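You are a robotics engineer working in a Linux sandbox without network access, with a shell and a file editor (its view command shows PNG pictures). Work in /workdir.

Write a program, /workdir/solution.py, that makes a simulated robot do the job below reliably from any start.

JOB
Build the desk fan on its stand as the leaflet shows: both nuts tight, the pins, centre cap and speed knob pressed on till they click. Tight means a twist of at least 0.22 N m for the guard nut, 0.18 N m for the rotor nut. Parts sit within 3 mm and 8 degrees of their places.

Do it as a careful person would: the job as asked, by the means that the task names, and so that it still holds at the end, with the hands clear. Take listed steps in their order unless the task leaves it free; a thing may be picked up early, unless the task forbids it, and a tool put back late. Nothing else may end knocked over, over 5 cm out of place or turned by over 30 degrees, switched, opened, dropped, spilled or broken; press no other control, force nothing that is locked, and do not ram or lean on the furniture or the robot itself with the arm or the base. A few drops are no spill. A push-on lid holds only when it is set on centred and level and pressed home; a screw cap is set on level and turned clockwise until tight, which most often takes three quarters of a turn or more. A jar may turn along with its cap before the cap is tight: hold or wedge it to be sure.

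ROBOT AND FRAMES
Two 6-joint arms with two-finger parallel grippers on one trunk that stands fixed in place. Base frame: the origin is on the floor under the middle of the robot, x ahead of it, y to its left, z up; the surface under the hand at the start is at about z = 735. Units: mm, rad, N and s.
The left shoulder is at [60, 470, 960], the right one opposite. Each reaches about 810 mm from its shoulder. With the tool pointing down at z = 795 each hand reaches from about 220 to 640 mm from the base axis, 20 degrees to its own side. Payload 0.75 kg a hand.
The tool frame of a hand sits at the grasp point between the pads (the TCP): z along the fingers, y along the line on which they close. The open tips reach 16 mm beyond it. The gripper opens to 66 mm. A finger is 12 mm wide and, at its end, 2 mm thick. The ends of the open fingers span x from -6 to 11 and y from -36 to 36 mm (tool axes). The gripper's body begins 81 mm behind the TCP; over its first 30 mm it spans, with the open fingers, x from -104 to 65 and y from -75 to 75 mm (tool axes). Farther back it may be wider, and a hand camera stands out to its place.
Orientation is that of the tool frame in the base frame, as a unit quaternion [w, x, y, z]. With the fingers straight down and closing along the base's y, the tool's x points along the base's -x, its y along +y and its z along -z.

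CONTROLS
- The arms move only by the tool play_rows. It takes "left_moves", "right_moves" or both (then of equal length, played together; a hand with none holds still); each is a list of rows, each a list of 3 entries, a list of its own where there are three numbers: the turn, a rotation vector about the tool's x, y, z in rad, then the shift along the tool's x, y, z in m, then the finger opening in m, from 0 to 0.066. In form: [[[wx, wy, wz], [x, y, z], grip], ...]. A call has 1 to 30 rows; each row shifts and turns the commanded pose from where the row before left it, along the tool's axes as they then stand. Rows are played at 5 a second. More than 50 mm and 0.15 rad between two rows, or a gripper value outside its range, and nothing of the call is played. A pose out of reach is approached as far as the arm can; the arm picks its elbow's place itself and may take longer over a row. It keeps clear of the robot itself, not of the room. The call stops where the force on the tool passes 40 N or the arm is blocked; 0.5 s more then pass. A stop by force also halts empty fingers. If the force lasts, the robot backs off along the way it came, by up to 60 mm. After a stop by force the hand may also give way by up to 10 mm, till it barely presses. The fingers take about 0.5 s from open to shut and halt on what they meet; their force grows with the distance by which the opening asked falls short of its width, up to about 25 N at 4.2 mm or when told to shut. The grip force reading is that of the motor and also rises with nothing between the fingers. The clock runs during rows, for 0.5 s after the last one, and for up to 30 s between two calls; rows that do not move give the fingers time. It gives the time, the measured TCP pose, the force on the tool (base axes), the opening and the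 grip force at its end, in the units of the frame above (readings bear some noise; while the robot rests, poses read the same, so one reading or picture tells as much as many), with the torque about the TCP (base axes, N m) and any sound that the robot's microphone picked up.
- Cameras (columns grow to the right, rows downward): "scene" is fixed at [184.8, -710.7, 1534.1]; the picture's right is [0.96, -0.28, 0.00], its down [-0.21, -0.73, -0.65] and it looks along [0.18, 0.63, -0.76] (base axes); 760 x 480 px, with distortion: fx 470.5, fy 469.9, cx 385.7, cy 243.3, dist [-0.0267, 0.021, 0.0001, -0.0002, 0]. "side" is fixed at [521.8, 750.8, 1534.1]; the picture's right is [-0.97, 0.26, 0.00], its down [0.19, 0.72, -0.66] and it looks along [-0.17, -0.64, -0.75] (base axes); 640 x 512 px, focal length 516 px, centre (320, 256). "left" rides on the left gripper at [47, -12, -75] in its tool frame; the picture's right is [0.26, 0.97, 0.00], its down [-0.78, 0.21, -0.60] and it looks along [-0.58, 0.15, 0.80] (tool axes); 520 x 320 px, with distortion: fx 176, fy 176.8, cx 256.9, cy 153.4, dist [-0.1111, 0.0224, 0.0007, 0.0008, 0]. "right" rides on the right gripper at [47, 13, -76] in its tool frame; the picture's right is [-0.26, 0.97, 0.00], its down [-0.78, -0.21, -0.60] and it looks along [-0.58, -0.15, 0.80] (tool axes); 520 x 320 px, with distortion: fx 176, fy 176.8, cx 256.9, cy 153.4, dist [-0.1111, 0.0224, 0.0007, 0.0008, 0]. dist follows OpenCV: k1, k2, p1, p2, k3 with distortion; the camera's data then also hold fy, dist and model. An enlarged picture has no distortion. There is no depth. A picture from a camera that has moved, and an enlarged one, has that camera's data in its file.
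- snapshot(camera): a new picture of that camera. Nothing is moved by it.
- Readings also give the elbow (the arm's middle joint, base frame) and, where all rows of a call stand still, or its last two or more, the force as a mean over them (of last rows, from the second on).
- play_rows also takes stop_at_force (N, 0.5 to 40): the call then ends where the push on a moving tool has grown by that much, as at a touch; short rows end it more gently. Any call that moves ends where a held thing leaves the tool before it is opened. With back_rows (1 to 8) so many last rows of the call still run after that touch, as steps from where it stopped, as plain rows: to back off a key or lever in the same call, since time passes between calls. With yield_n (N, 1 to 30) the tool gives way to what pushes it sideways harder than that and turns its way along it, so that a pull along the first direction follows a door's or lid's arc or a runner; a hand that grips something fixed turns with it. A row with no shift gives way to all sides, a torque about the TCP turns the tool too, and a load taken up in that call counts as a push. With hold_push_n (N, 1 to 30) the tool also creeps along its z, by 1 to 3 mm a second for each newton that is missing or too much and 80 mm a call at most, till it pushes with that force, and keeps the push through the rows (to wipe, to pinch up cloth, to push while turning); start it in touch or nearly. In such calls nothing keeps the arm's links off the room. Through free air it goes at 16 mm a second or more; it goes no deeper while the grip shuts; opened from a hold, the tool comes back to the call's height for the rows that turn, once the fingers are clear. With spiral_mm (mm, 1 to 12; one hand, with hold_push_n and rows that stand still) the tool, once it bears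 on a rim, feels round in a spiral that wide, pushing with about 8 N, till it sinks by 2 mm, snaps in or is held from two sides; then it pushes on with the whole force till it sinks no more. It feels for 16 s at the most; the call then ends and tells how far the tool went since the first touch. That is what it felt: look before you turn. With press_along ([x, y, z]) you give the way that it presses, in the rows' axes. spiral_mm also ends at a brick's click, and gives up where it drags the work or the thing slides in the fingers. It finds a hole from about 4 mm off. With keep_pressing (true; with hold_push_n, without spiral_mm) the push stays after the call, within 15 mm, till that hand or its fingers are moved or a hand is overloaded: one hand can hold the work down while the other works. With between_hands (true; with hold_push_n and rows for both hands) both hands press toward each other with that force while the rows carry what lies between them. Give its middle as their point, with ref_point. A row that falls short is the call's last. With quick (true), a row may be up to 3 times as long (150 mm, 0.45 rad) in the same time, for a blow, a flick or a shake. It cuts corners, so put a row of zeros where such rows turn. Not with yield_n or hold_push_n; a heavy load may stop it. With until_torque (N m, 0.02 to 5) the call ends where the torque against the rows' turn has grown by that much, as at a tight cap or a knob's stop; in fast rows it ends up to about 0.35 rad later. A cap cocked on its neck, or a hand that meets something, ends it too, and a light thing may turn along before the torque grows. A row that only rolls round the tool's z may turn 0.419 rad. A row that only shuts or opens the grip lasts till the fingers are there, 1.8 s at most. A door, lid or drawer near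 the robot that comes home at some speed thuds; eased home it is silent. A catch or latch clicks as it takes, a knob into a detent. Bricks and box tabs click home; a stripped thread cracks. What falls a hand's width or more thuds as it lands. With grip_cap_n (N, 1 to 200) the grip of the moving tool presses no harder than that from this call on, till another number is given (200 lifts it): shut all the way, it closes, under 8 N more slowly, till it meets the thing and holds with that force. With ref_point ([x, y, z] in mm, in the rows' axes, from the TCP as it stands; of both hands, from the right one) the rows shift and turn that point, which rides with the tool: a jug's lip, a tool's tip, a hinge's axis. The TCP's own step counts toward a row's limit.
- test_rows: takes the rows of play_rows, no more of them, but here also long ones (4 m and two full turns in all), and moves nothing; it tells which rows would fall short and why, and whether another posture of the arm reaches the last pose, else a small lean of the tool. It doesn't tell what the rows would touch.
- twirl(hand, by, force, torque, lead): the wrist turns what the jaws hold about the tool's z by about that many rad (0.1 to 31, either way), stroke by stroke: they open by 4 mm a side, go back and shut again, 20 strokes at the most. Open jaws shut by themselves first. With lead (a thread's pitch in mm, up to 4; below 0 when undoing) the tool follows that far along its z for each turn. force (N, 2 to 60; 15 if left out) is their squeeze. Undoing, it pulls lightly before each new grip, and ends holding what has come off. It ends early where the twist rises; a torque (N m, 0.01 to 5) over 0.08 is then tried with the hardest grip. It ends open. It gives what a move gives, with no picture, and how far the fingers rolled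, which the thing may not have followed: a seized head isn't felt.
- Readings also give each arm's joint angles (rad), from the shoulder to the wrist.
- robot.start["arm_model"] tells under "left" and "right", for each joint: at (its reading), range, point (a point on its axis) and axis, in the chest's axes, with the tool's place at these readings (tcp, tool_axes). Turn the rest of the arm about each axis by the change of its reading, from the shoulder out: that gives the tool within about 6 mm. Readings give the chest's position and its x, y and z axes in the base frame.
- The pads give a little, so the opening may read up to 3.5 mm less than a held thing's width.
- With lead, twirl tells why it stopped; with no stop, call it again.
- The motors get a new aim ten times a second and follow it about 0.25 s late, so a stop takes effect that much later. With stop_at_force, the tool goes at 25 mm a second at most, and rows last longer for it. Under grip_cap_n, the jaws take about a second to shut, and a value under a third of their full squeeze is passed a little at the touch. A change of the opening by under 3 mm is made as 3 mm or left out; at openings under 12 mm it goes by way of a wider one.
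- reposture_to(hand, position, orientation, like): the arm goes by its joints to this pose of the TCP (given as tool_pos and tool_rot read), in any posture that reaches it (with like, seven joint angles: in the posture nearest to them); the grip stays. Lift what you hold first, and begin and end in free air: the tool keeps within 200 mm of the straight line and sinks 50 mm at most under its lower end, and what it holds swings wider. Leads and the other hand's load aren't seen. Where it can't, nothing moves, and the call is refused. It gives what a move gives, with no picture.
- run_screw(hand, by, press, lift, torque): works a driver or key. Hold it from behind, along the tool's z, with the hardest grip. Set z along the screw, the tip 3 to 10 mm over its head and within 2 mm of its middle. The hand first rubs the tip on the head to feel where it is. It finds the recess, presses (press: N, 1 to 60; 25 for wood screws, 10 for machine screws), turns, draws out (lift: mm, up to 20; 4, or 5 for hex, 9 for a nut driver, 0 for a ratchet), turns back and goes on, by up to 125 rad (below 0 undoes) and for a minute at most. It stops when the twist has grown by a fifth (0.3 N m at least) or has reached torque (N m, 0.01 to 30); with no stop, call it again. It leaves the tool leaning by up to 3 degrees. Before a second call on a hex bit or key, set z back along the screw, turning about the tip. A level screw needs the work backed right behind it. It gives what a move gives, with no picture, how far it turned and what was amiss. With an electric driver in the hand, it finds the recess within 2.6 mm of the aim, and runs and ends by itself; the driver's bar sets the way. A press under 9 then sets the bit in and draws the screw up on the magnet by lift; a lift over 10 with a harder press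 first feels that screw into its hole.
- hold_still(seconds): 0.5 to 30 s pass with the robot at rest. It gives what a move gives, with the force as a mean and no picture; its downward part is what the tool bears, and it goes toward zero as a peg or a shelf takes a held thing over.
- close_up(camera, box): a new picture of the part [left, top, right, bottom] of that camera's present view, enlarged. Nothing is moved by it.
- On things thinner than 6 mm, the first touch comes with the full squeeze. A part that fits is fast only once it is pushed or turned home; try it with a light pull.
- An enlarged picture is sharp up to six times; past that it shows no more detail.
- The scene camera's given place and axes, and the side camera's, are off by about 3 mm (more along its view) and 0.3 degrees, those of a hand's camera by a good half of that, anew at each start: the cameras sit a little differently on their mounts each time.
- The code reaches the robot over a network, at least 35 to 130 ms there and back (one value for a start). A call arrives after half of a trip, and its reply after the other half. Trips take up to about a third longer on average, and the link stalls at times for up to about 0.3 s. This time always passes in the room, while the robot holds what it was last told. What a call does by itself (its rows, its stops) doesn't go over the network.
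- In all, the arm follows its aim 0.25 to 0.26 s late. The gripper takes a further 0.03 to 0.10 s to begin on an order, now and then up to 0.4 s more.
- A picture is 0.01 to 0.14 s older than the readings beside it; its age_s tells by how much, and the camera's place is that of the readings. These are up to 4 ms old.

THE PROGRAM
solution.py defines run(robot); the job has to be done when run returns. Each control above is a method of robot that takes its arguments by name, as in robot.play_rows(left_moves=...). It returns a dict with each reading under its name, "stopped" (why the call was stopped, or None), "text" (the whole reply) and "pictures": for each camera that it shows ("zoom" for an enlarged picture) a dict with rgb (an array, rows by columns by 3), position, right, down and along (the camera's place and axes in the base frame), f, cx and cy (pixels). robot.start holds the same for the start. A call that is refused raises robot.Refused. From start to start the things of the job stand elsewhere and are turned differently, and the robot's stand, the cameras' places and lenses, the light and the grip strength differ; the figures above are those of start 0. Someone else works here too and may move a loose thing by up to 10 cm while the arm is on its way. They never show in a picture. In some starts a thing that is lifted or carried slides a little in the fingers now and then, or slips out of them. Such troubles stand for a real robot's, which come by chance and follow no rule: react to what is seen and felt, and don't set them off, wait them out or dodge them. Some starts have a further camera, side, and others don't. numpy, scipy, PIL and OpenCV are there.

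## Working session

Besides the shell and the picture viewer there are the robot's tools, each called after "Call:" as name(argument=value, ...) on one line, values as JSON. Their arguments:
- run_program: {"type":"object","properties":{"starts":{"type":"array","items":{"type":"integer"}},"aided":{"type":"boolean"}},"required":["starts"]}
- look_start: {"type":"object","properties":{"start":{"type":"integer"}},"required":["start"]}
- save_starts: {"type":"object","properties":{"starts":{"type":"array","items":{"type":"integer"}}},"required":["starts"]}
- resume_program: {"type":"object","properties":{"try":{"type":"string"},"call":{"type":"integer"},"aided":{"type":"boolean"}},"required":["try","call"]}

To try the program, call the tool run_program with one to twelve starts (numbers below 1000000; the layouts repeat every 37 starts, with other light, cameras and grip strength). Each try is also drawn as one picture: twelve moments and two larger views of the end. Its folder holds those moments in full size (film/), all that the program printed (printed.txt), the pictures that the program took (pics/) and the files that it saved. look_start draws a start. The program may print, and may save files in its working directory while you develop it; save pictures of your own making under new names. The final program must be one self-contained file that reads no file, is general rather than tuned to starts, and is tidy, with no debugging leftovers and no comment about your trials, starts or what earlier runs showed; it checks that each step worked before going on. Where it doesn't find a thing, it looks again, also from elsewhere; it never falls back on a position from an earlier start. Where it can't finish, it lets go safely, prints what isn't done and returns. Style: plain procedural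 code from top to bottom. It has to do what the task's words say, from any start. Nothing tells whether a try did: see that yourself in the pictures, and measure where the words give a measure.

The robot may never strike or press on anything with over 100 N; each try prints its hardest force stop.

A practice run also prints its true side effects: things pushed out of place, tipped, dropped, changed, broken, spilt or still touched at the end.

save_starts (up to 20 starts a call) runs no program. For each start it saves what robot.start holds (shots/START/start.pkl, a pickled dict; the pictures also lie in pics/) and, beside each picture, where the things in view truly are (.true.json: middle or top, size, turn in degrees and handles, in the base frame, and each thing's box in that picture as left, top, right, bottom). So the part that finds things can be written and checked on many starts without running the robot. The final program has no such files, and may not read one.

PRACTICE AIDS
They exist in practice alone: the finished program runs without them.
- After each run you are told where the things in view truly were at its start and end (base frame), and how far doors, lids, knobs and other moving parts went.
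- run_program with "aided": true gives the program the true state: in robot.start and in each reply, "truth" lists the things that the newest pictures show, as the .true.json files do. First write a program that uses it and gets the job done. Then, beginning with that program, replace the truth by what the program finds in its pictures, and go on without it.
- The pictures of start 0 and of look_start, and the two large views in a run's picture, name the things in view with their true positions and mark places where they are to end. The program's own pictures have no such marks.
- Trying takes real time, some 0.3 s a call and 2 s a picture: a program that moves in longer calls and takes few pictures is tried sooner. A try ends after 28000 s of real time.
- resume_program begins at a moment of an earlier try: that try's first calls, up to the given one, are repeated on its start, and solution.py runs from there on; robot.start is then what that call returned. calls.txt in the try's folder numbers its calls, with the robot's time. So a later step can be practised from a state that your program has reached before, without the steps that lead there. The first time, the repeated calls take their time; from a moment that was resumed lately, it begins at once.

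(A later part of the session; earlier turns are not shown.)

```bash
cd /workdir/dev/src; cat 30_fitting.py 40_kinematics.py 45_belief.py 50_motion.py
```

```text
# ---------------------------------------------------------------- fitting a shape's edges to pictures

def view_of(picture, pose=None):
    """A picture with its camera's pose (x right, y down, z along the view)."""
    if pose is None:
        axes = np.array([picture["right"], picture["down"], picture["along"]], float).T
        pose = frame(picture["position"], Rotation.from_matrix(axes).as_matrix())
    return {"rgb": picture["rgb"], "pose": pose, "f": picture["f"], "dist": picture.get("dist"),
            "centre": np.array([picture["cx"], picture["cy"]]) - 0.5, "size": np.array(picture["rgb"].shape[1::-1])}


def project(view, points):
    c = apply(inv(view["pose"]), points)
    xy = c[..., :2] / np.maximum(c[..., 2:], 5.0)
    if view["dist"] is not None:
        r2 = np.minimum((xy ** 2).sum(-1, keepdims=True), 4.0)
        xy = xy * (1 + view["dist"][0] * r2 + view["dist"][1] * r2 ** 2)
    return xy * view["f"] + view["centre"]


def in_view(view, uv, border=3):
    return ((uv > border) & (uv < view["size"] - 1 - border)).all(-1)


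def rays(view, uv):
    xy = (np.asarray(uv, float) - view["centre"]) / view["f"]
    return np.concatenate([xy, np.ones_like(xy[..., :1])], -1) @ view["pose"][:3, :3].T


def on_level(view, uv, z):
    eye, d = view["pose"][:3, 3], rays(view, uv)
    return eye + d * (z - eye[2]) / d[..., 2:]


def gradients(view):
    """Colour gradients relative to the brightness around them, and the strength that mere grain reaches."""
    if "gx" not in view:
        image = cv2.GaussianBlur(view["rgb"].astype(np.float32), (0, 0), 0.9)
        level = 32 * (cv2.blur(cv2.blur(image, (15, 15)), (15, 15)).mean(2, keepdims=True) + 40)
        view["gx"] = cv2.Scharr(image, -1, 1, 0) / level
        view["gy"] = cv2.Scharr(image, -1, 0, 1) / level
        strength = norm(view["gx"][::3, ::3], axis=2)
        view["grain"] = max(float(np.percentile(np.r_[strength[strength > 1e-6], 0], 40)), 0.003)
    return view["gx"], view["gy"], view["grain"]


def edge_distances(view):
    """For each of eight directions, every pixel's distance to the nearest edge of about that direction."""
    if "distance" not in view:
        gx, gy, grain = gradients(view)
        xx, yy, xy = (gx * gx).sum(2), (gy * gy).sum(2), (gx * gy).sum(2)
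        angle = 0.5 * np.arctan2(2 * xy, xx - yy)
        strength = np.minimum(np.sqrt(xx + yy) / grain, 300) * 100
        edges = cv2.Canny((strength * np.cos(angle)).astype(np.int16), (strength * np.sin(angle)).astype(np.int16),
                          330, 600, L2gradient=True) > 0
        view["distance"] = np.array([
            cv2.distanceTransform(np.uint8(~(edges & (abs(wrap(angle - k * PI / 8, PI)) < 0.36))), cv2.DIST_L2, 3)
            for k in range(8)])
    return view["distance"]


def sample(shape, X, view, screen=None, spacing=5.0, most=700):
    """Points on the shape's visible edges: place and direction in the shape's frame, and weight."""
    eye = apply(inv(X), view["pose"][:3, 3])
    edges = outline_from(shape, eye)
    a, b = project(view, apply(X, edges[:, :3])), project(view, apply(X, edges[:, 3:6]))
    near = ((np.maximum(a, b) > 0) & (np.minimum(a, b) < view["size"])).all(1) & (edges[:, 6] > 0)
    length = np.minimum(norm(a - b, axis=1), 800) * near * np.sqrt(edges[:, 6])
    total = np.cumsum(length)
    marks = np.arange(spacing / 2, total[-1], max(spacing, total[-1] / (3 * most)))
    index = np.searchsorted(total, marks)
    share = (1 - (total[index] - marks) / length[index])[:, None]
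    points = edges[index, :3] * (1 - share) + edges[index, 3:6] * share
    outer = apply(X, points)
    keep = np.flatnonzero(in_view(view, project(view, outer)) & (apply(inv(view["pose"]), outer)[:, 2] > 20))
    keep = keep[~hidden(shape, points[keep], eye)]
    if screen is not None:
        keep = keep[~hidden(screen, outer[keep], view["pose"][:3, 3], 0.3)]
    keep = keep[np.linspace(0, len(keep) - 1, min(most, len(keep))).astype(int)]
    index = index[keep]
    return {"P": points[keep], "D": unit(edges[index, 3:6] - edges[index, :3]), "w": np.sqrt(edges[index, 6]),
            "index": index, "share": share[keep]}


def imaged(marks, X, view):
    """Where the sampled points fall in the picture, their edges' normals, and how a nudge of X moves them."""
    points = apply(X, marks["P"])
    c = apply(inv(view["pose"]), points)
    depth = np.maximum(c[:, 2], 5.0)
    A = (np.eye(2, 3) - (c[:, :2] / depth[:, None])[:, :, None] * [0, 0, 1]) @ view["pose"][:3, :3].T
    A *= (view["f"] / depth)[:, None, None]
    tangent = unit(np.einsum("nij,nj->ni", A, marks["D"] @ X[:3, :3].T))
    J = np.concatenate([A, np.cross((points - X[:3, 3])[:, None], A)], 2)
    return c[:, :2] / depth[:, None] * view["f"] + view["centre"], tangent[:, ::-1] * [1, -1], J


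def nearest_edges(view, uv, normal, reach):
    """The offset of the likeliest edge along each normal, and how clear it is (0 to 1)."""
    gx, gy, grain = gradients(view)
    d = np.arange(-reach - 1, reach + 1.01, 0.5)
    slope = 0
    for aside in (-1.5, 0, 1.5):
        at = np.float32(uv[:, None] + d[:, None] * normal[:, None] + aside * (normal[:, ::-1] * [1, -1])[:, None])
        slope = slope + sum(cv2.remap(g, at, None, cv2.INTER_LINEAR) * normal[:, k, None, None]
                            for k, g in enumerate((gx, gy))) / 3
    g = cv2.GaussianBlur(norm(slope, axis=2), (3, 1), 0)
    before, here, after = g[:, :-2], g[:, 1:-1], g[:, 2:]
    clear = here ** 3 / (here ** 3 + (3.5 * grain) ** 3) * ((here >= before) & (here > after))
    k = (clear * here ** 0.3 * np.exp(-(d[1:-1] / reach) ** 2 * 1.5)).argmax(1)
    n = np.arange(len(uv))
    bend = np.minimum(before[n, k] - 2 * here[n, k] + after[n, k], -1e-9)
    return d[1:-1][k] + np.clip(0.25 * (before[n, k] - after[n, k]) / bend, -0.5, 0.5), clear[n, k]


def search(shape, X, cov, views, screen=None, tries=1500):
    """The pose near X, within cov, whose edges lie closest to edges in the pictures."""
    random = np.random.default_rng(0)
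    seen = [(view, sample(shape, X, view, screen, 4.0, 260 // len(views))) for view in views]
    seen = [(view, marks) for view, marks in seen if len(marks["w"]) > 3]
    if not seen:
        return X
    root = np.linalg.cholesky(cov + 1e-12 * np.eye(6))
    best, cloud = np.zeros(6), np.eye(6)
    for turn in range(6):
        z = best + random.standard_normal((tries * (3 if turn == 0 else 1), 6)) @ np.linalg.cholesky(cloud).T
        z[0] = best
        Y = nudged(X, root @ best)
        score, weight = 0, 0
        for view, marks in seen:
            uv, normal, J = imaged(marks, Y, view)
            shift = np.float32(J @ root).reshape(-1, 6) @ np.float32(z - best).T
            blur = np.clip(0.22 * np.sqrt((shift[:, :100] ** 2).mean()), 1.3, 9.0)
            u = np.clip(np.float32(uv[:, :1] + 0.5) + shift[0::2], 0, view["size"][0] - 1).astype(np.int32)
            v = np.clip(np.float32(uv[:, 1:] + 0.5) + shift[1::2], 0, view["size"][1] - 1).astype(np.int32)
            way = np.round(np.arctan2(normal[:, 1], normal[:, 0]) * 8 / PI).astype(int) % 8
            distance = edge_distances(view)[way[:, None], v, u]
            score = score + marks["w"] @ (1 / (1 + (distance / blur) ** 2))
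            weight += marks["w"].sum()
        order = np.argsort(0.002 * (z ** 2).sum(1) - score / weight)
        best = z[order[0]]
        away = z[order[:40]] - best
        cloud = 0.6 * away.T @ away / 40 + 0.04 * cloud
    return nudged(X, root @ best)


def refine(shape, X, prior, cov, views, screen=None, reaches=(5, 4, 3, 2.5, 2.5, 2.5)):
    """Least squares on the edge offsets. Gives the pose, what the pictures tell about it, and the share of the
    edges that was found."""
    stiffness = np.linalg.inv(cov + 1e-12 * np.eye(6))
    for turn, reach in enumerate(reaches):
        if turn in (0, 3):
            seen = [(view, sample(shape, X, view, screen)) for view in views]
        H, pull, found, count = np.zeros((6, 6)), np.zeros(6), 0.0, 0.0
        for view, marks in seen:
            if len(marks["w"]):
                uv, normal, J = imaged(marks, X, view)
                J = np.einsum("ni,nij->nj", normal, J)
                offset, clear = nearest_edges(view, uv, normal, reach)
                w = marks["w"] * clear / (1 + (offset / (0.3 * reach)) ** 2) ** 2
                H += (J.T * w) @ J / EDGE_NOISE ** 2
                pull += (J.T * w) @ offset / EDGE_NOISE ** 2
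                found += marks["w"] @ (clear * (abs(offset) < 1.3))
                count += marks["w"].sum()
        pull += H @ gap(prior, X)
        step = np.linalg.solve(H + stiffness, pull)
        X = nudged(prior, step)
    return {"pose": X, "info": H, "pull": pull, "match": found / max(count, 10.0), "count": count,
            "surprise": step @ stiffness @ step}


def fit(shape, X, cov, views, screen=None):
    """The better of the fits begun at X and at what a wide search finds."""
    fits = [refine(shape, Y, X, cov, views, screen) for Y in (X, search(shape, X, cov, views, screen))]
    return max(fits, key=lambda f: f["match"])


# ---------------------------------------------------------------- the arms' geometry

HANDS = ("left", "right")
SIDE = {"left": 1, "right": -1}
SHOULDER = {hand: np.array([60.0, 470.0 * SIDE[hand], 960.0]) for hand in HANDS}
UPPER_ARM, ELBOW_SET, FOREARM, WRIST_TO_TCP = 305.94, np.arctan2(60, 300), 300.0, 200.0
LOWEST = np.array([-3.05, -1.81, 0.25, -3.05, 0.2, -3.05])
HIGHEST = np.array([3.05, 1.22, 3.05, 3.05, 2.15, 3.05])
PLAY = np.array([2, 10, 4, 2.5, 2.5, 2]) / 1000  # how far a joint's aim may lie from it before friction lets it move
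SAG = np.array([0, -12, 3, 0, -2, 0]) / 1000  # where the middle of that play lies


def linkage(hand, q):
    """The tool's pose, and a point on each joint's axis with the axis' direction."""
    s = -SIDE[hand]
    base = about_z(s * q[0])
    fore = base @ about_y(q[1] + q[2])
    rolled = fore @ about_z(s * q[3])
    R = rolled @ about_y(q[4]) @ about_z(s * q[5])
    elbow = SHOULDER[hand] + UPPER_ARM * (base @ about_y(q[1] + ELBOW_SET))[:, 2]
    wrist = elbow + FOREARM * fore[:, 2]
    points = np.array([SHOULDER[hand], SHOULDER[hand], elbow, wrist, wrist, wrist])
    axes = np.array([s * base[:, 2], base[:, 1], base[:, 1], s * fore[:, 2], rolled[:, 1], s * R[:, 2]])
    return frame(wrist + WRIST_TO_TCP * R[:, 2], R), points, axes


def tool_at(hand, q):
    return linkage(hand, q)[0]


def jacobian(hand, q, point=None):
    """How each joint nudges a pose at point (the TCP if left out) that rides with the tool."""
    T, points, axes = linkage(hand, q)
    return np.r_[np.cross(axes, (T[:3, 3] if point is None else point) - points).T, axes.T]


def joints_for(hand, T):
    """The joint angles that put the tool at T, or at each of many poses; NaN where the arm is too short."""
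    s = -SIDE[hand]
    x, y, z = np.moveaxis(T[..., :3, 3] - WRIST_TO_TCP * T[..., :3, 2] - SHOULDER[hand], -1, 0)
    cos = (x * x + y * y + z * z - UPPER_ARM ** 2 - FOREARM ** 2) / (2 * UPPER_ARM * FOREARM)
    bend, turn = np.arccos(np.where(abs(cos) <= 1, cos, np.nan)), np.arctan2(y, x)
    lean = np.arctan2(np.hypot(x, y), z) - np.arctan2(FOREARM * np.sin(bend), UPPER_ARM + FOREARM * cos)
    pitch = lean + bend
    along = np.stack([np.sin(pitch) * np.cos(turn), np.sin(pitch) * np.sin(turn), np.cos(pitch)], -1)
    across = np.stack([-np.sin(turn), np.cos(turn), 0 * turn], -1)
    M = np.stack([np.cross(across, along), across, along], -2) @ T[..., :3, :3]
    return np.stack([s * turn, lean - ELBOW_SET, bend + ELBOW_SET, s * np.arctan2(M[..., 1, 2], M[..., 0, 2]),
                     np.arccos(np.clip(M[..., 2, 2], -1, 1)), s * np.arctan2(M[..., 2, 1], -M[..., 2, 0])], -1)


def pointing(p, yaw=0.0, tilt=0.0):
    """A tool pose with the fingers down; at yaw 0 they close along y, and tilt swings them toward +x."""
    return frame(p, about_z(yaw) @ about_y(PI - tilt))


def read_pose(reply, hand):
    w, x, y, z = reply[hand + "_tool_rot"]
    return frame(reply[hand + "_tool_pos"], Rotation.from_quat([x, y, z, w]).as_matrix())


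def read_joints(reply, hand):
    return np.delete(np.array(reply[hand + "_joint angles"], float), 2)


def row_between(A, B, opening):
    step = inv(A) @ B
    return [rotvec(step).tolist(), (step[:3, 3] / 1000).tolist(), float(np.clip(opening, 0, 66)) / 1000]


def finger_corners(opening, side):
    sections = ((16, -1.2, 8.4, -0.2, 2), (-20, -13.4, 15.8, 2.9, 16), (-42, -27, 26, 4.5, 24), (-81, -27, 26, 5, 24))
    return np.array([(x, side * (opening / 2 + y), z) for z, x0, x1, y0, y1 in sections
                     for x in (x0, x1) for y in (y0, y1)])


def finger_shape(opening):
    """The fingers as their own camera sees them: two solids, and the outline of their tips."""
    shape = new_shape()
    for side in (-1, 1):
        planes = np.unique(ConvexHull(finger_corners(opening, side)).equations.round(6), axis=0)
        shape["blocks"].append(planes * [1, 1, 1, -1])
        line = np.array([(15.76, 15.7, -20), (8.38, 0.22, 16.16), (-1.13, -0.3, 14.73), (-15.07, 3.44, -25)])
        line = (line + (0, opening / 2, 0)) * (1, side, 1)
        add_edges(shape, line[:-1], line[1:])
    return shape


# ---------------------------------------------------------------- where everything is: one Kalman filter
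# Each node has a pose in its parent's frame (None is the room). A hand hangs on its arm's six unknown joint
# offsets, a hand camera and a held part on the hand, and a mounted part on the stand.

SLACK = spread(0.8, 0.2)  # what the joint offsets leave unexplained
SLACK_FADES = 0.7  # rad of joint travel


def add_node(name, parent, pose, cov, **more):
    NODES[name] = {"parent": parent, "pose": pose, "slot": slice(len(JOB.cov), len(JOB.cov) + 6), **more}
    JOB.cov = block_diag(JOB.cov, cov)


def put_node(name, parent, pose, cov):
    """Forgets what was known of the node and begins anew."""
    node = NODES[name]
    node.update(parent=parent, pose=pose)
    JOB.cov[node["slot"]], JOB.cov[:, node["slot"]] = 0, 0
    JOB.cov[node["slot"], node["slot"]] = cov


def located(name):
    """A node's pose in the room, and how the filter's state nudges it."""
    if name is None:
        return np.eye(4), np.zeros((6, len(JOB.cov)))
    node = NODES[name]
    outer, A = located(node["parent"])
    if "hand" in node:
        q = ARMS[node["hand"]]["q"] + node["pose"]
        A[:, node["slot"]] = jacobian(node["hand"], q)
        return tool_at(node["hand"], q), A
    X = outer @ node["pose"]
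    A = lever(X[:3, 3] - outer[:3, 3]) @ A
    A[:, node["slot"]] += block_diag(outer[:3, :3], outer[:3, :3])
    return X, A


def where(name):
    return located(name)[0]


def relative(name, other):
    """A node's pose in the room, and how the state nudges it against the other node."""
    (X, A), (Y, B) = located(name), located(other)
    return X, A - lever(X[:3, 3] - Y[:3, 3]) @ B


def learn(A, info, pull):
    """Takes in a measurement of the nudge A @ state, given as its information and information times value."""
    gain = JOB.cov @ A.T @ np.linalg.inv(np.eye(6) + info @ A @ JOB.cov @ A.T)
    step = gain @ pull
    JOB.cov = JOB.cov - gain @ info @ A @ JOB.cov
    JOB.cov = (JOB.cov + JOB.cov.T) / 2
    for node in NODES.values():
        part = step[node["slot"]]
        node["pose"] = node["pose"] + part if "hand" in node else nudged(node["pose"], part)


def pin_down(name, other, pose, cov):
    """Takes in that a node stands at pose in the other's frame, within cov in that frame's axes."""
    (X, A), Y = relative(name, other), where(other)
    info = np.linalg.inv(turned(cov, Y[:3, :3]))
    learn(A, info, info @ gap(X, Y @ pose))


def hang(name, parent):
    """From now on the node rides with this parent."""
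    (X, A), Y, slot = relative(name, parent), where(parent), NODES[name]["slot"]
    F = np.eye(len(JOB.cov))
    F[slot] = block_diag(Y[:3, :3].T, Y[:3, :3].T) @ A
    JOB.cov = F @ JOB.cov @ F.T
    NODES[name].update(parent=parent, pose=inv(Y) @ X)


def loosen(name, cov):
    """The node may have moved by cov, in its parent's axes."""
    JOB.cov[NODES[name]["slot"], NODES[name]["slot"]] += cov


def take_readings(reply):
    for hand, arm in ARMS.items():
        q, rough = joints_for(hand, read_pose(reply, hand)), read_joints(reply, hand)
        q = q if abs(q - rough).max() < 0.05 else rough
        keep, node = np.exp(-norm((q - arm["q"]) * [1, 1, 1, 1, 1, 0.5]) / SLACK_FADES), NODES[hand]
        node["pose"] = nudged(np.eye(4), keep * gap(np.eye(4), node["pose"]))
        JOB.cov[node["slot"]] *= keep
        JOB.cov[:, node["slot"]] *= keep
        loosen(hand, (1 - keep ** 2) * SLACK)
        arm.update(q=q, width=reply[hand + "_grip_width"], force=np.array(reply[hand + "_force"]))


def begin(robot):
    JOB.robot = robot
    for hand in HANDS:
        T = read_pose(robot.start, hand)
        q = joints_for(hand, T)
        ARMS[hand] = {"q": q, "aim": q + SAG, "side": np.zeros(6), "play": PLAY.copy(), "opening": 66.0}
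        at_tips = jacobian(hand, joints_for(hand, pointing((400, 150 * SIDE[hand], JOB.table + 100))))[:3] / 6
        offsets = np.linalg.inv(np.diag((np.array([2, 2, 2.5, 3, 3, 3]) * DEG) ** -2) + at_tips.T @ at_tips)
        add_node(hand + " arm", None, np.zeros(6), offsets, hand=hand)
        add_node(hand, hand + " arm", np.eye(4), SLACK)
    for name, picture in robot.start["pictures"].items():
        CAMERAS[name] = view_of(picture)
        if name in HANDS:
            mount = inv(read_pose(robot.start, name)) @ CAMERAS[name]["pose"]
            add_node(name + " camera", name, mount, spread(1.8, 0.2))
        else:
            add_node(name + " camera", None, CAMERAS[name]["pose"], spread(4, 0.3))
    take_readings(robot.start)


# ---------------------------------------------------------------- moving an arm

def joints_to(hand, T):
    """What the joints will read when the tool truly stands at T; NaN where it cannot."""
    q = joints_for(hand, T @ inv(NODES[hand]["pose"])) - NODES[hand + " arm"]["pose"]
    return np.where(((q > LOWEST + 0.03) & (q < HIGHEST - 0.03)).all(-1, keepdims=True), q, np.nan)


def true_tool(hand, q):
    return tool_at(hand, q + NODES[hand + " arm"]["pose"]) @ NODES[hand]["pose"]


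def between(A, B, step=10.0):
    """Poses on the straight way from A to B, without A."""
    way = gap(A, B)
    n = int(np.ceil(max(norm(way[:3]) / step, norm(way[3:]) * 250 / step, 1e-6)))
    return [nudged(A, way * k / n) for k in range(1, n + 1)]


def send(hand, aims, opening=None, **options):
    """Plays joint aims, split into rows that are short enough."""
    arm, rows = ARMS[hand], []
    arm["opening"] = arm["opening"] if opening is None else opening
    for aim in aims:
        for n in itertools.count(1):
            poses = [tool_at(hand, arm["aim"] + (aim - arm["aim"]) * k / n) for k in range(n + 1)]
            piece = [row_between(A, B, arm["opening"]) for A, B in zip(poses, poses[1:])]
            if all(norm(turn) < 0.145 and norm(shift) < 0.045 for turn, shift, _ in piece):
                break
        rows, arm["aim"] = rows + piece, aim
    for k in range(0, len(rows), 30):
        reply = JOB.robot.play_rows(**{hand + "_moves": rows[k:k + 30]}, **options)
        take_readings(reply)
        if reply["stopped"]:
            break
    return reply


def rebase(hand):
    """In free air the aim lies within the joints' play; whatever seems to lie beyond is drift."""
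    arm = ARMS[hand]
    arm["side"] = np.clip((arm["aim"] - arm["q"] - SAG) / arm["play"], -1, 1)
    arm["aim"] = arm["q"] + SAG + arm["side"] * arm["play"]


def lead(hand, path, opening=None, rest=0, **options):
    """Leads the joints along a path of readings, with aims that are ahead of it by their play."""
    arm, aims = ARMS[hand], []
    for last, q in zip([arm["q"]] + path, path):
        arm["side"] = arm["side"] + np.clip(abs(q - last) / 0.002, 0, 1) * (np.sign(q - last) - arm["side"])
        aims.append(q + SAG + arm["side"] * arm["play"])
    return send(hand, aims + aims[-1:] * rest, opening, **options)


def follow(hand, path, opening=None, rest=0):
    """Moves through free air, and learns the joints' play from short moves that reverse them."""
    arm = ARMS[hand]
    start, side = arm["q"], arm["side"]
    reply = lead(hand, path, opening, rest)
    if norm(path[-1] - start) < 0.2:
        arm["play"] = np.clip(arm["play"] + 0.06 * (path[-1] - arm["q"]) * (arm["side"] - side), PLAY / 2, PLAY * 2)
    rebase(hand)
    if reply["stopped"]:
        raise Trouble(f"the {hand} arm was stopped: {reply['stopped']}")
    return reply


def path_through(hand, poses):
    path = joints_to(hand, np.array(poses))
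    if np.isnan(path).any():
        raise Trouble(f"out of the {hand} arm's reach")
    return list(path)


def slide_to(hand, T, step=15.0, opening=None, rest=0):
    return follow(hand, path_through(hand, between(where(hand), T, step)), opening, rest)


def settle(hand, T, within=(0.7, 1.5, 0.8), point=(0, 0, 0), tries=6):
    """Corrects the tool until its point is at T within so many mm sideways, mm in height and degrees."""
    for _ in range(tries):
        miss = gap(where(hand) @ frame(point), T @ frame(point))
        if norm(miss[:2]) < within[0] and abs(miss[2]) < within[1] and norm(miss[3:]) < within[2] * DEG:
            return True
        arm = ARMS[hand]
        weights = 1 / np.array([within[0]] * 2 + [within[1]] + [within[2] * DEG] * 3)
        J = jacobian(hand, arm["q"], apply(tool_at(hand, arm["q"]), point)) * weights[:, None]
        best = None
        for free in ([0, 1, 2, 3, 4, 5], [0, 2, 3, 4, 5], [0, 1, 3, 4, 5], [0, 3, 4, 5], [0, 2, 5], [2, 4], [0, 5]):
            step = np.zeros(6)
            step[free] = np.linalg.solve(J[:, free].T @ J[:, free] + np.eye(len(free)) / 0.03 ** 2,
                                         J[:, free].T @ (miss * weights))
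            doubt = (0.2 * PLAY * abs(np.sign(step) - arm["side"]) + 0.0004) * (step != 0)
            cost = norm(miss * weights - J @ step) ** 2 + norm(J * doubt) ** 2
            best = min(best or (np.inf,), (cost, step), key=lambda b: b[0])
        follow(hand, [arm["q"] + 0.8 * best[1]])
    return False


def set_fingers(hand, opening, wait=2, **options):
    return send(hand, [ARMS[hand]["aim"]] * wait, opening, **options)
```

```bash
cd /workdir/dev/src; cat 55_looking.py 57_survey.py 65_finding.py
```

```text
# ---------------------------------------------------------------- looking

def shape_of(name):
    return SHAPES[NODES[name]["kind"]]


def parts():
    return [name for name, node in NODES.items() if "kind" in node]


def corners_of(name):
    return apply(where(name), shape_of(name)["edges"][:, :3])


def whole_view(camera):
    return dict(CAMERAS[camera], pose=where(camera + " camera"))


def zoom(camera, points, margin=0.0):
    """An enlarged picture of the points and margin mm around them, or None if they are out of view."""
    view = whole_view(camera)
    depth = apply(inv(view["pose"]), points)[:, 2]
    uv = project(view, points)[depth > 20]
    if not in_view(view, uv).any():
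        return None
    pad = view["f"] * margin / depth[depth > 20].min()
    low, high = np.clip(uv.min(0) - pad, 0, view["size"]), np.clip(uv.max(0) + pad, 0, view["size"])
    half = view["size"] * np.clip(((high - low) / view["size"]).max(), 1 / 6, 1) / 2
    middle = np.clip((low + high) / 2, half, view["size"] - half)
    box = [int(round(v)) for v in (*(middle - half), *(middle + half))]
    picture = JOB.robot.close_up(camera=camera, box=box)["pictures"]["zoom"]
    return dict(view_of(picture, view["pose"]), camera=camera)


def arm_shape(hand):
    """The arm's links and the gripper's body, as far as they hide things from another camera."""
    shape, body = new_shape(), new_shape()
    T, points, _ = linkage(hand, ARMS[hand]["q"] + NODES[hand + " arm"]["pose"])
    for a, b, r in ((points[0] - (0, 0, 150), points[0], 70), (points[0], points[2], 55), (points[2], points[3], 40),
                    (apply(T, (0, 0, -235)), apply(T, (0, 0, -110)), 42)):
        add_tube(shape, a, b, r)
    for x0, x1, y in ((-30, 30, 76), (-106, 65, 25)):
        add_block(body, rectangle(x0, x1, -y, y, -81), (0, 0, -60))
    return joined((shape, np.eye(4)), (body, T))


def robot_parts(camera):
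    """The pairs of shape and pose with which the robot may hide things from the camera."""
    return ([(finger_shape(ARMS[hand]["width"]), where(hand)) for hand in HANDS]
            + [(arm_shape(hand), np.eye(4)) for hand in HANDS if hand != camera])


def screen_for(name, view):
    """All else that may hide the part in this view."""
    eye, target = view["pose"][:3, 3], where(name)[:3, 3]
    placed = robot_parts(view["camera"])
    for other in parts():
        X = where(other)
        share = np.clip((X[:3, 3] - target) @ (eye - target) / norm(eye - target) ** 2, 0, 1)
        sizes = sum(norm(shape_of(n)["edges"][:, :3], axis=1).max() for n in (name, other))
        if other != name and norm(target + share * (eye - target) - X[:3, 3]) < sizes:
            placed.append((shape_of(other), X))
    return joined(*placed)


def measure(name, view, least=0.55, shape=None):
    """Fits the part in the view and, if it is clearly there, takes that in. Gives the fit, or None."""
    if view is None:
        return None
    view["pose"] = where(view["camera"] + " camera")
    X, A = relative(name, view["camera"] + " camera")
    distance = norm(X[:3, 3] - view["pose"][:3, 3])
    sight = unit(X[:3, 3] - view["pose"][:3, 3])
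    size = np.ptp((shape or shape_of(name))["edges"][:, :3], axis=0).max()
    noise = spread(0.12, max(0.15, 20 / size))
    noise[:3, :3] += np.outer(sight, sight) * (max(0.003, 0.25 / size) * distance) ** 2
    if NODES[name].get("kind") in ROUND:
        noise[3:, 3:] += np.outer(X[:3, 2], X[:3, 2]) * 0.1 ** 2
    screen = None if shape else screen_for(name, view)
    found = fit(shape or shape_of(name), X, A @ JOB.cov @ A.T * 1.5 + noise, [view], screen)
    good = found["match"] > least and found["count"] > 25 and found["surprise"] < 40
    seen(name, view, shape or shape_of(name), found, screen, good, X)  # dev
    if good:
        damp = np.linalg.inv(np.eye(6) + found["info"] @ noise)
        learn(A, damp @ found["info"], damp @ found["pull"])
    return found if good else None


def look(camera, name, least=0.55):
    X, A = relative(name, camera + " camera")
    doubt = np.sqrt(np.trace((A @ JOB.cov @ A.T)[:3, :3]))
    return measure(name, zoom(camera, corners_of(name), 3 + 2 * doubt), least)


def fixed_cameras():
    return [camera for camera in CAMERAS if camera not in HANDS]


def find_own_fingers(hand):
    """Where the hand's camera sits, from the outline of the open fingers."""
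    shape = dict(finger_shape(ARMS[hand]["width"]), blocks=[])
    return measure(hand, zoom(hand, apply(where(hand), shape["edges"][:, :3]), 3), 0.6, shape)


# ---------------------------------------------------------------- finding the parts on the table

CORNER, CELL, CELLS = np.array([150, -640]), np.array([350, 272]), (2, 5)  # the table is searched cell by cell
GRID = np.moveaxis(np.indices(CELL * CELLS), 0, -1) + CORNER
# kind: how many there are; a mark (place, ring radius, colour, radius and colour of a ring around it); yaws to try
LOOKS = {"stand": (1, (0, 0, 96), 15, "dark", 31, "white", np.arange(18) * 20),
         "rear guard": (1, (0, 0, 43), 89, "white", 116, "wood", np.arange(6) * 15),
         "front guard": (1, (0, 0, 16), 89, "white", 116, "wood", np.arange(6) * 15),
         "rack": (1, (0, 0, 22), 14, "black", 72, "wood", np.arange(9) * 20),
         "cover": (1, (0, 0, 15), 21, "teal", 36, "wood", [0]),
         "blade": (4, (40, -5, 9), 12, "teal", 30, "wood", np.arange(12) * 30),
         "cap": (1, (0, 0, 10), 14, "teal", 26, "wood", [0]),
         "hub": (1, (0, 0, 18), 22, "white", 36, "wood", np.arange(3) * 30),
         "guard nut": (1, (0, 0, 12), 21, "grey", 34, "wood", [0]),
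         "rotor nut": (1, (0, 0, 18), 9, "grey", 21, "wood", [0]),
         "knob": (1, (0, 0, 15), 9, "black", 20, "wood", [0]),
         "pin": (4, (0, 0, 6), 3.5, "orange", 14, "wood", np.arange(8) * 45),
         "spacer": (1, (0, 0, 7), 7.5, "brass", 17, "wood", [0])}


def grown(mask, by):
    return cv2.distanceTransform(np.uint8(~mask), cv2.DIST_L2, 3) <= by * 1.001


def top_view(camera, eye, tiles):
    """The tiles as one picture that looks straight down from the eye, with a pixel for each mm of the table."""
    points = np.dstack([GRID, np.full(GRID.shape[:2], JOB.table + 8)])
    rgb, inmost = np.zeros(points.shape, np.uint8), np.zeros(GRID.shape[:2])
    for tile in tiles:
        uv = np.float32(project(tile, points))
        inside = np.minimum(uv, tile["size"] - 1 - uv).min(-1)
        rgb[inside > inmost] = np.maximum(cv2.remap(tile["rgb"], uv, None, cv2.INTER_LINEAR), 1)[inside > inmost]
        inmost = np.maximum(inmost, inside)
    masks = colours_in(rgb)
    return dict(masks, filled=grown(~(masks["wood"] & masks["bright"]), 2), camera=camera, rgb=rgb, size=(CELL * CELLS)[::-1], dist=None,
                pose=frame(eye, np.array([[0, 1, 0], [1, 0, 0], [0, 0, -1]])), f=eye[2] - JOB.table - 8,
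                centre=(eye[:2] - CORNER)[::-1])


def scan(camera):
    view, tiles = whole_view(camera), []
    eye = view["pose"][:3, 3]
    for cell in np.ndindex(CELLS):
        (x0, y0), (x1, y1) = CORNER + CELL * cell, CORNER + CELL * cell + CELL
        corners = rectangle(x0, x1, y0, y1, JOB.table + 8)
        if camera not in HANDS or norm(corners.mean(0) - eye) < 560:
            tiles.append(zoom(camera, corners, 2))
    return top_view(camera, eye, [tile for tile in tiles if tile])


def colours_in(rgb):
    """A mask for each colour, judged against the table's wood so that the light and the camera do not matter."""
    r, g, b = np.moveaxis(np.log(cv2.blur(np.float32(rgb), (3, 3)) + 6), -1, 0)
    warm = (r - g > 0.06) & (b - g < -0.15) & (g > 3.7)
    red, blue, light = (x - np.median(np.r_[x[warm], 0]) for x in (r - g, b - g, g))
    plain = (abs(red + 0.25) < 0.13) & (blue > 0.22) & (rgb[..., 1] > 0)
    return {"wood": (abs(red) < 0.1) & (abs(blue) < 0.18) & (light > -1.1),
            "teal": (red < -0.45) & (abs(blue - 0.32) < 0.17), "orange": (red > 0.2) & (blue < 0.05),
            "brass": (blue < -0.2) & (red < 0.3),
            "white": plain & (light > 0.22), "dark": plain & (light < 0.22),
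            "grey": plain & (abs(light + 0.15) < 0.45), "black": plain & (light < -0.35), "bright": light > -0.5}


def ring_mean(mask, radius):
    n = int(radius + 3)
    kernel = np.float32(np.maximum(2 - abs(np.hypot(*np.mgrid[-n:n + 1, -n:n + 1]) - radius), 0))
    return cv2.filter2D(np.float32(mask), -1, kernel / kernel.sum(), borderType=cv2.BORDER_CONSTANT)


def resting(kind):
    """A part's pose on the table, at the origin."""
    return frame((0, 0, JOB.table + 6.45), about_y(PI / 2)) if kind == "pin" else upright(z=JOB.table)


def marks_in(view, kind):
    """Where the kind's mark shows in the top view, the clearest first."""
    _, mark, inner, colour, outer, around, _ = LOOKS[kind]
    z = apply(resting(kind), mark)[2]
    scale = view["f"] / (view["pose"][2, 3] - z)
    inside, outside = ring_mean(view[colour], inner * scale), ring_mean(view[around], outer * scale)
    score = cv2.GaussianBlur(inside * (0.4 + outside), (0, 0), 2)
    peaks = (score == cv2.dilate(score, np.ones((int(min(outer, 30)) | 1,) * 2))) & (inside > 0.4) & (outside > 0.22)
    return on_level(view, np.argwhere(peaks)[np.argsort(-score[peaks]), ::-1], z)


def pose_at(view, kind, seed, screen):
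    """The best fit of a part of that kind that has its mark near the seed."""
    _, mark, inner, *_, yaws = LOOKS[kind]
    reach, turn = (20, 20, 1.5) if kind == "rack" else (5, 5, 1.5), np.ptp(yaws[:2]) / 2.5 + 0.1
    fits = []
    for yaw in yaws:
        X = upright(yaw=yaw * DEG) @ resting(kind)
        arm = X[:3, :3] @ mark
        X, cov = frame(seed - arm, X[:3, :3]), carried(spread(reach, (0.4, 0.4, turn)), -arm)
        start = search(SHAPES[kind], X, cov, [view], screen, 400)
        found = refine(SHAPES[kind], start, X, cov * 2, [view], screen, (4, 3, 2.5, 2.5))
        outline = apply(found["pose"], sample(SHAPES[kind], found["pose"], view, screen, 1.5)["P"])
        u, v = np.round(project(view, outline)).astype(int).T
        fits.append(dict(found, match=found["match"] * (view["filled"][v, u].sum() / max(len(u), 1)) ** 2))
    return max(fits, key=lambda f: f["match"] * min(f["count"], 20))


def sightings(view, kind, wanted, taken):
    """Up to so many poses of parts of that kind in the top view, apart from the taken pairs of shape and pose."""
    screen, seeds = joined(*taken, *robot_parts(view["camera"])), marks_in(view, kind)
    seeds = seeds[(distances(joined(*taken), seeds) > 4) & (seeds[:, 0] > JOB.edge - 15)]
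    found = []
    for seed in seeds[:wanted + 4]:
        if all(norm(apply(f["pose"], LOOKS[kind][1]) - seed) > 20 for f in found):
            f = pose_at(view, kind, seed, screen)
            say("  seed", kind, seed.round(), round(f["match"], 2), round(f["count"]))  # dev
            found += [f] if f["match"] > 0.55 and f["count"] > 10 else []
        if sum(f["match"] > 0.8 for f in found) == wanted:
            break
    return [f["pose"] for f in sorted(found, key=lambda f: -f["match"])[:wanted]]


# ---------------------------------------------------------------- surveying the table

ON_TABLE = spread((1e3, 1e3, 0.1), (0.05, 0.05, 1e3))
PATROL = ((400, -0.95), (380, -0.45), (260, -0.2), (470, -0.7), (470, -0.2), (330, 0.15), (300, -1.1))


def names_of(kind):
    count = LOOKS[kind][0]
    return [kind] if count == 1 else [f"{kind} {k + 1}" for k in range(count)]


def rest_on_table(name):
    """Takes in that the part rests on the table."""
    X, rest = where(name), resting(NODES[name]["kind"])
    axis = unit(X[:3, 2] * [1, 1, 0]) if lean_of(rest) > 1 else np.array([0, 0, 1.0])
    pose = frame((*X[:2, 3], rest[2, 3]), rot(np.cross(X[:3, 2], axis)) @ X[:3, :3])
    pin_down(name, None, pose, spread((1e3, 1e3, 0.2), (2, 2, 1e3)) if lean_of(rest) > 1 else ON_TABLE)


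def spotted(name, kind, X, camera):
    """Takes in that the camera has shown the part at X."""
    eye = where(camera + " camera")
    sight = unit(apply(inv(eye), X[:3, 3]))
    cov = spread(1.5, 5)
    cov[:3, :3] += np.outer(sight, sight) * 20 ** 2
    if name not in NODES:
        add_node(name, None, X, cov, kind=kind)
    put_node(name, camera + " camera", inv(eye) @ X, cov)
    hang(name, None)
    rest_on_table(name)


def top_views():
    """Views of the table, first from the fixed cameras and then from the hands; the arms keep out of them."""
    for hand in HANDS:
        park(hand)
    for camera in fixed_cameras():
        yield scan(camera)
    for (radius, heading), hand in itertools.product(PATROL, HANDS):
        heading *= SIDE[hand]
        park(other_hand(hand))
        travel(hand, pointing(apply(upright(*SHOULDER[hand][:2], JOB.table, heading), (radius, 0, 250)), heading), 66)
        yield scan(hand)


def find(names):
    """Searches the table for these parts, from as many places as it takes. Gives those that it did not find."""
    missing = list(names)
    for view in top_views():
        for kind in LOOKS:
            wanted = [name for name in names_of(kind) if name in missing]
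            taken = [(shape_of(name), where(name)) for name in parts() if name not in missing]
            for name, X in zip(wanted, sightings(view, kind, len(wanted), taken) if wanted else ()):
                spotted(name, kind, X, view["camera"])
                missing.remove(name)
        if not missing:
            break
    return missing


def calibrate(hand):
    """Learns how the arm's readings err, by looking at the stand and the guards from several postures."""
    park(other_hand(hand))
    for name, turn, height in (("stand", 0.5, 220), ("stand", -0.5, 280), ("guard", 0.0, 160)):
        if name == "guard":
            name = min(("rear guard", "front guard"), key=lambda n: norm(where(n)[:3, 3] - SHOULDER[hand]))
        target = where(name)[:3, 3]
        heading = np.arctan2(*(target - SHOULDER[hand])[1::-1]) + turn
        poses = [pointing(apply(upright(*target, heading), (-back, 0, height)), heading, tilt * DEG)
                 for back, tilt in ((90, 0), (140, 10), (200, 15), (270, 25), (340, 30))]
        things = obstacles(hand, standing())
        for T in poses:
            if arm_cost(hand, T, 0) < 1.5 and crowding(hand, T, 66, things, 0) < 0.1:
                travel(hand, T)
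                for large in (name, *sorted({"stand", "rear guard", "front guard"} - {name})):
                    look(hand, large)
                break


def map_ground(view):
    """Notes where the table is bare or has only parts on it, and the leaflet's board behind them."""
    free = np.uint8(view["wood"])
    depth = free.mean(1)
    first = int(np.argmax(depth > 0.5 * depth.max()))
    for name in parts():
        outline = cv2.convexHull(np.int32(project(view, corners_of(name))))
        cv2.fillConvexPoly(free, outline, 1)
        cv2.polylines(free, [outline], True, 1, 14)
    free = cv2.medianBlur(free, 5)
    free[:first] = 0
    JOB.edge, JOB.ground = CORNER[0] + first, free
    bulky = cv2.morphologyEx(np.uint8((view["rgb"][..., 0] > 0) & (free == 0)), cv2.MORPH_OPEN, np.ones((25, 25)))
    behind = bulky[first + 300:, ::20]
    foot = np.where(behind.any(0) & (free[first:first + 300, ::20].mean(0) > 0.5), behind.argmax(0), np.nan)
    for k in np.flatnonzero(abs(np.diff(foot)) < 8):
        wall = new_shape()
        add_block(wall, rectangle(0, 20, -5, 25, 0), (70, 0, 290))
        JOB.walls.append((wall, upright(JOB.edge + 300 + foot[k:k + 2].min(), CORNER[1] + 20 * k, JOB.table)))


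def survey():
    for hand in HANDS:
        find_own_fingers(hand)
    large = ["stand", "rear guard", "front guard"]
    missing = find(large)
    if missing:
        raise Trouble("could not find the " + ", ".join(missing))
    for camera, name in itertools.product(fixed_cameras(), large):
        look(camera, name)
    for hand in HANDS:
        calibrate(hand)
    missing = find([name for kind in LOOKS for name in names_of(kind) if name not in large])
    for hand in HANDS:
        park(hand)
    map_ground(scan("scene"))
    return missing
```

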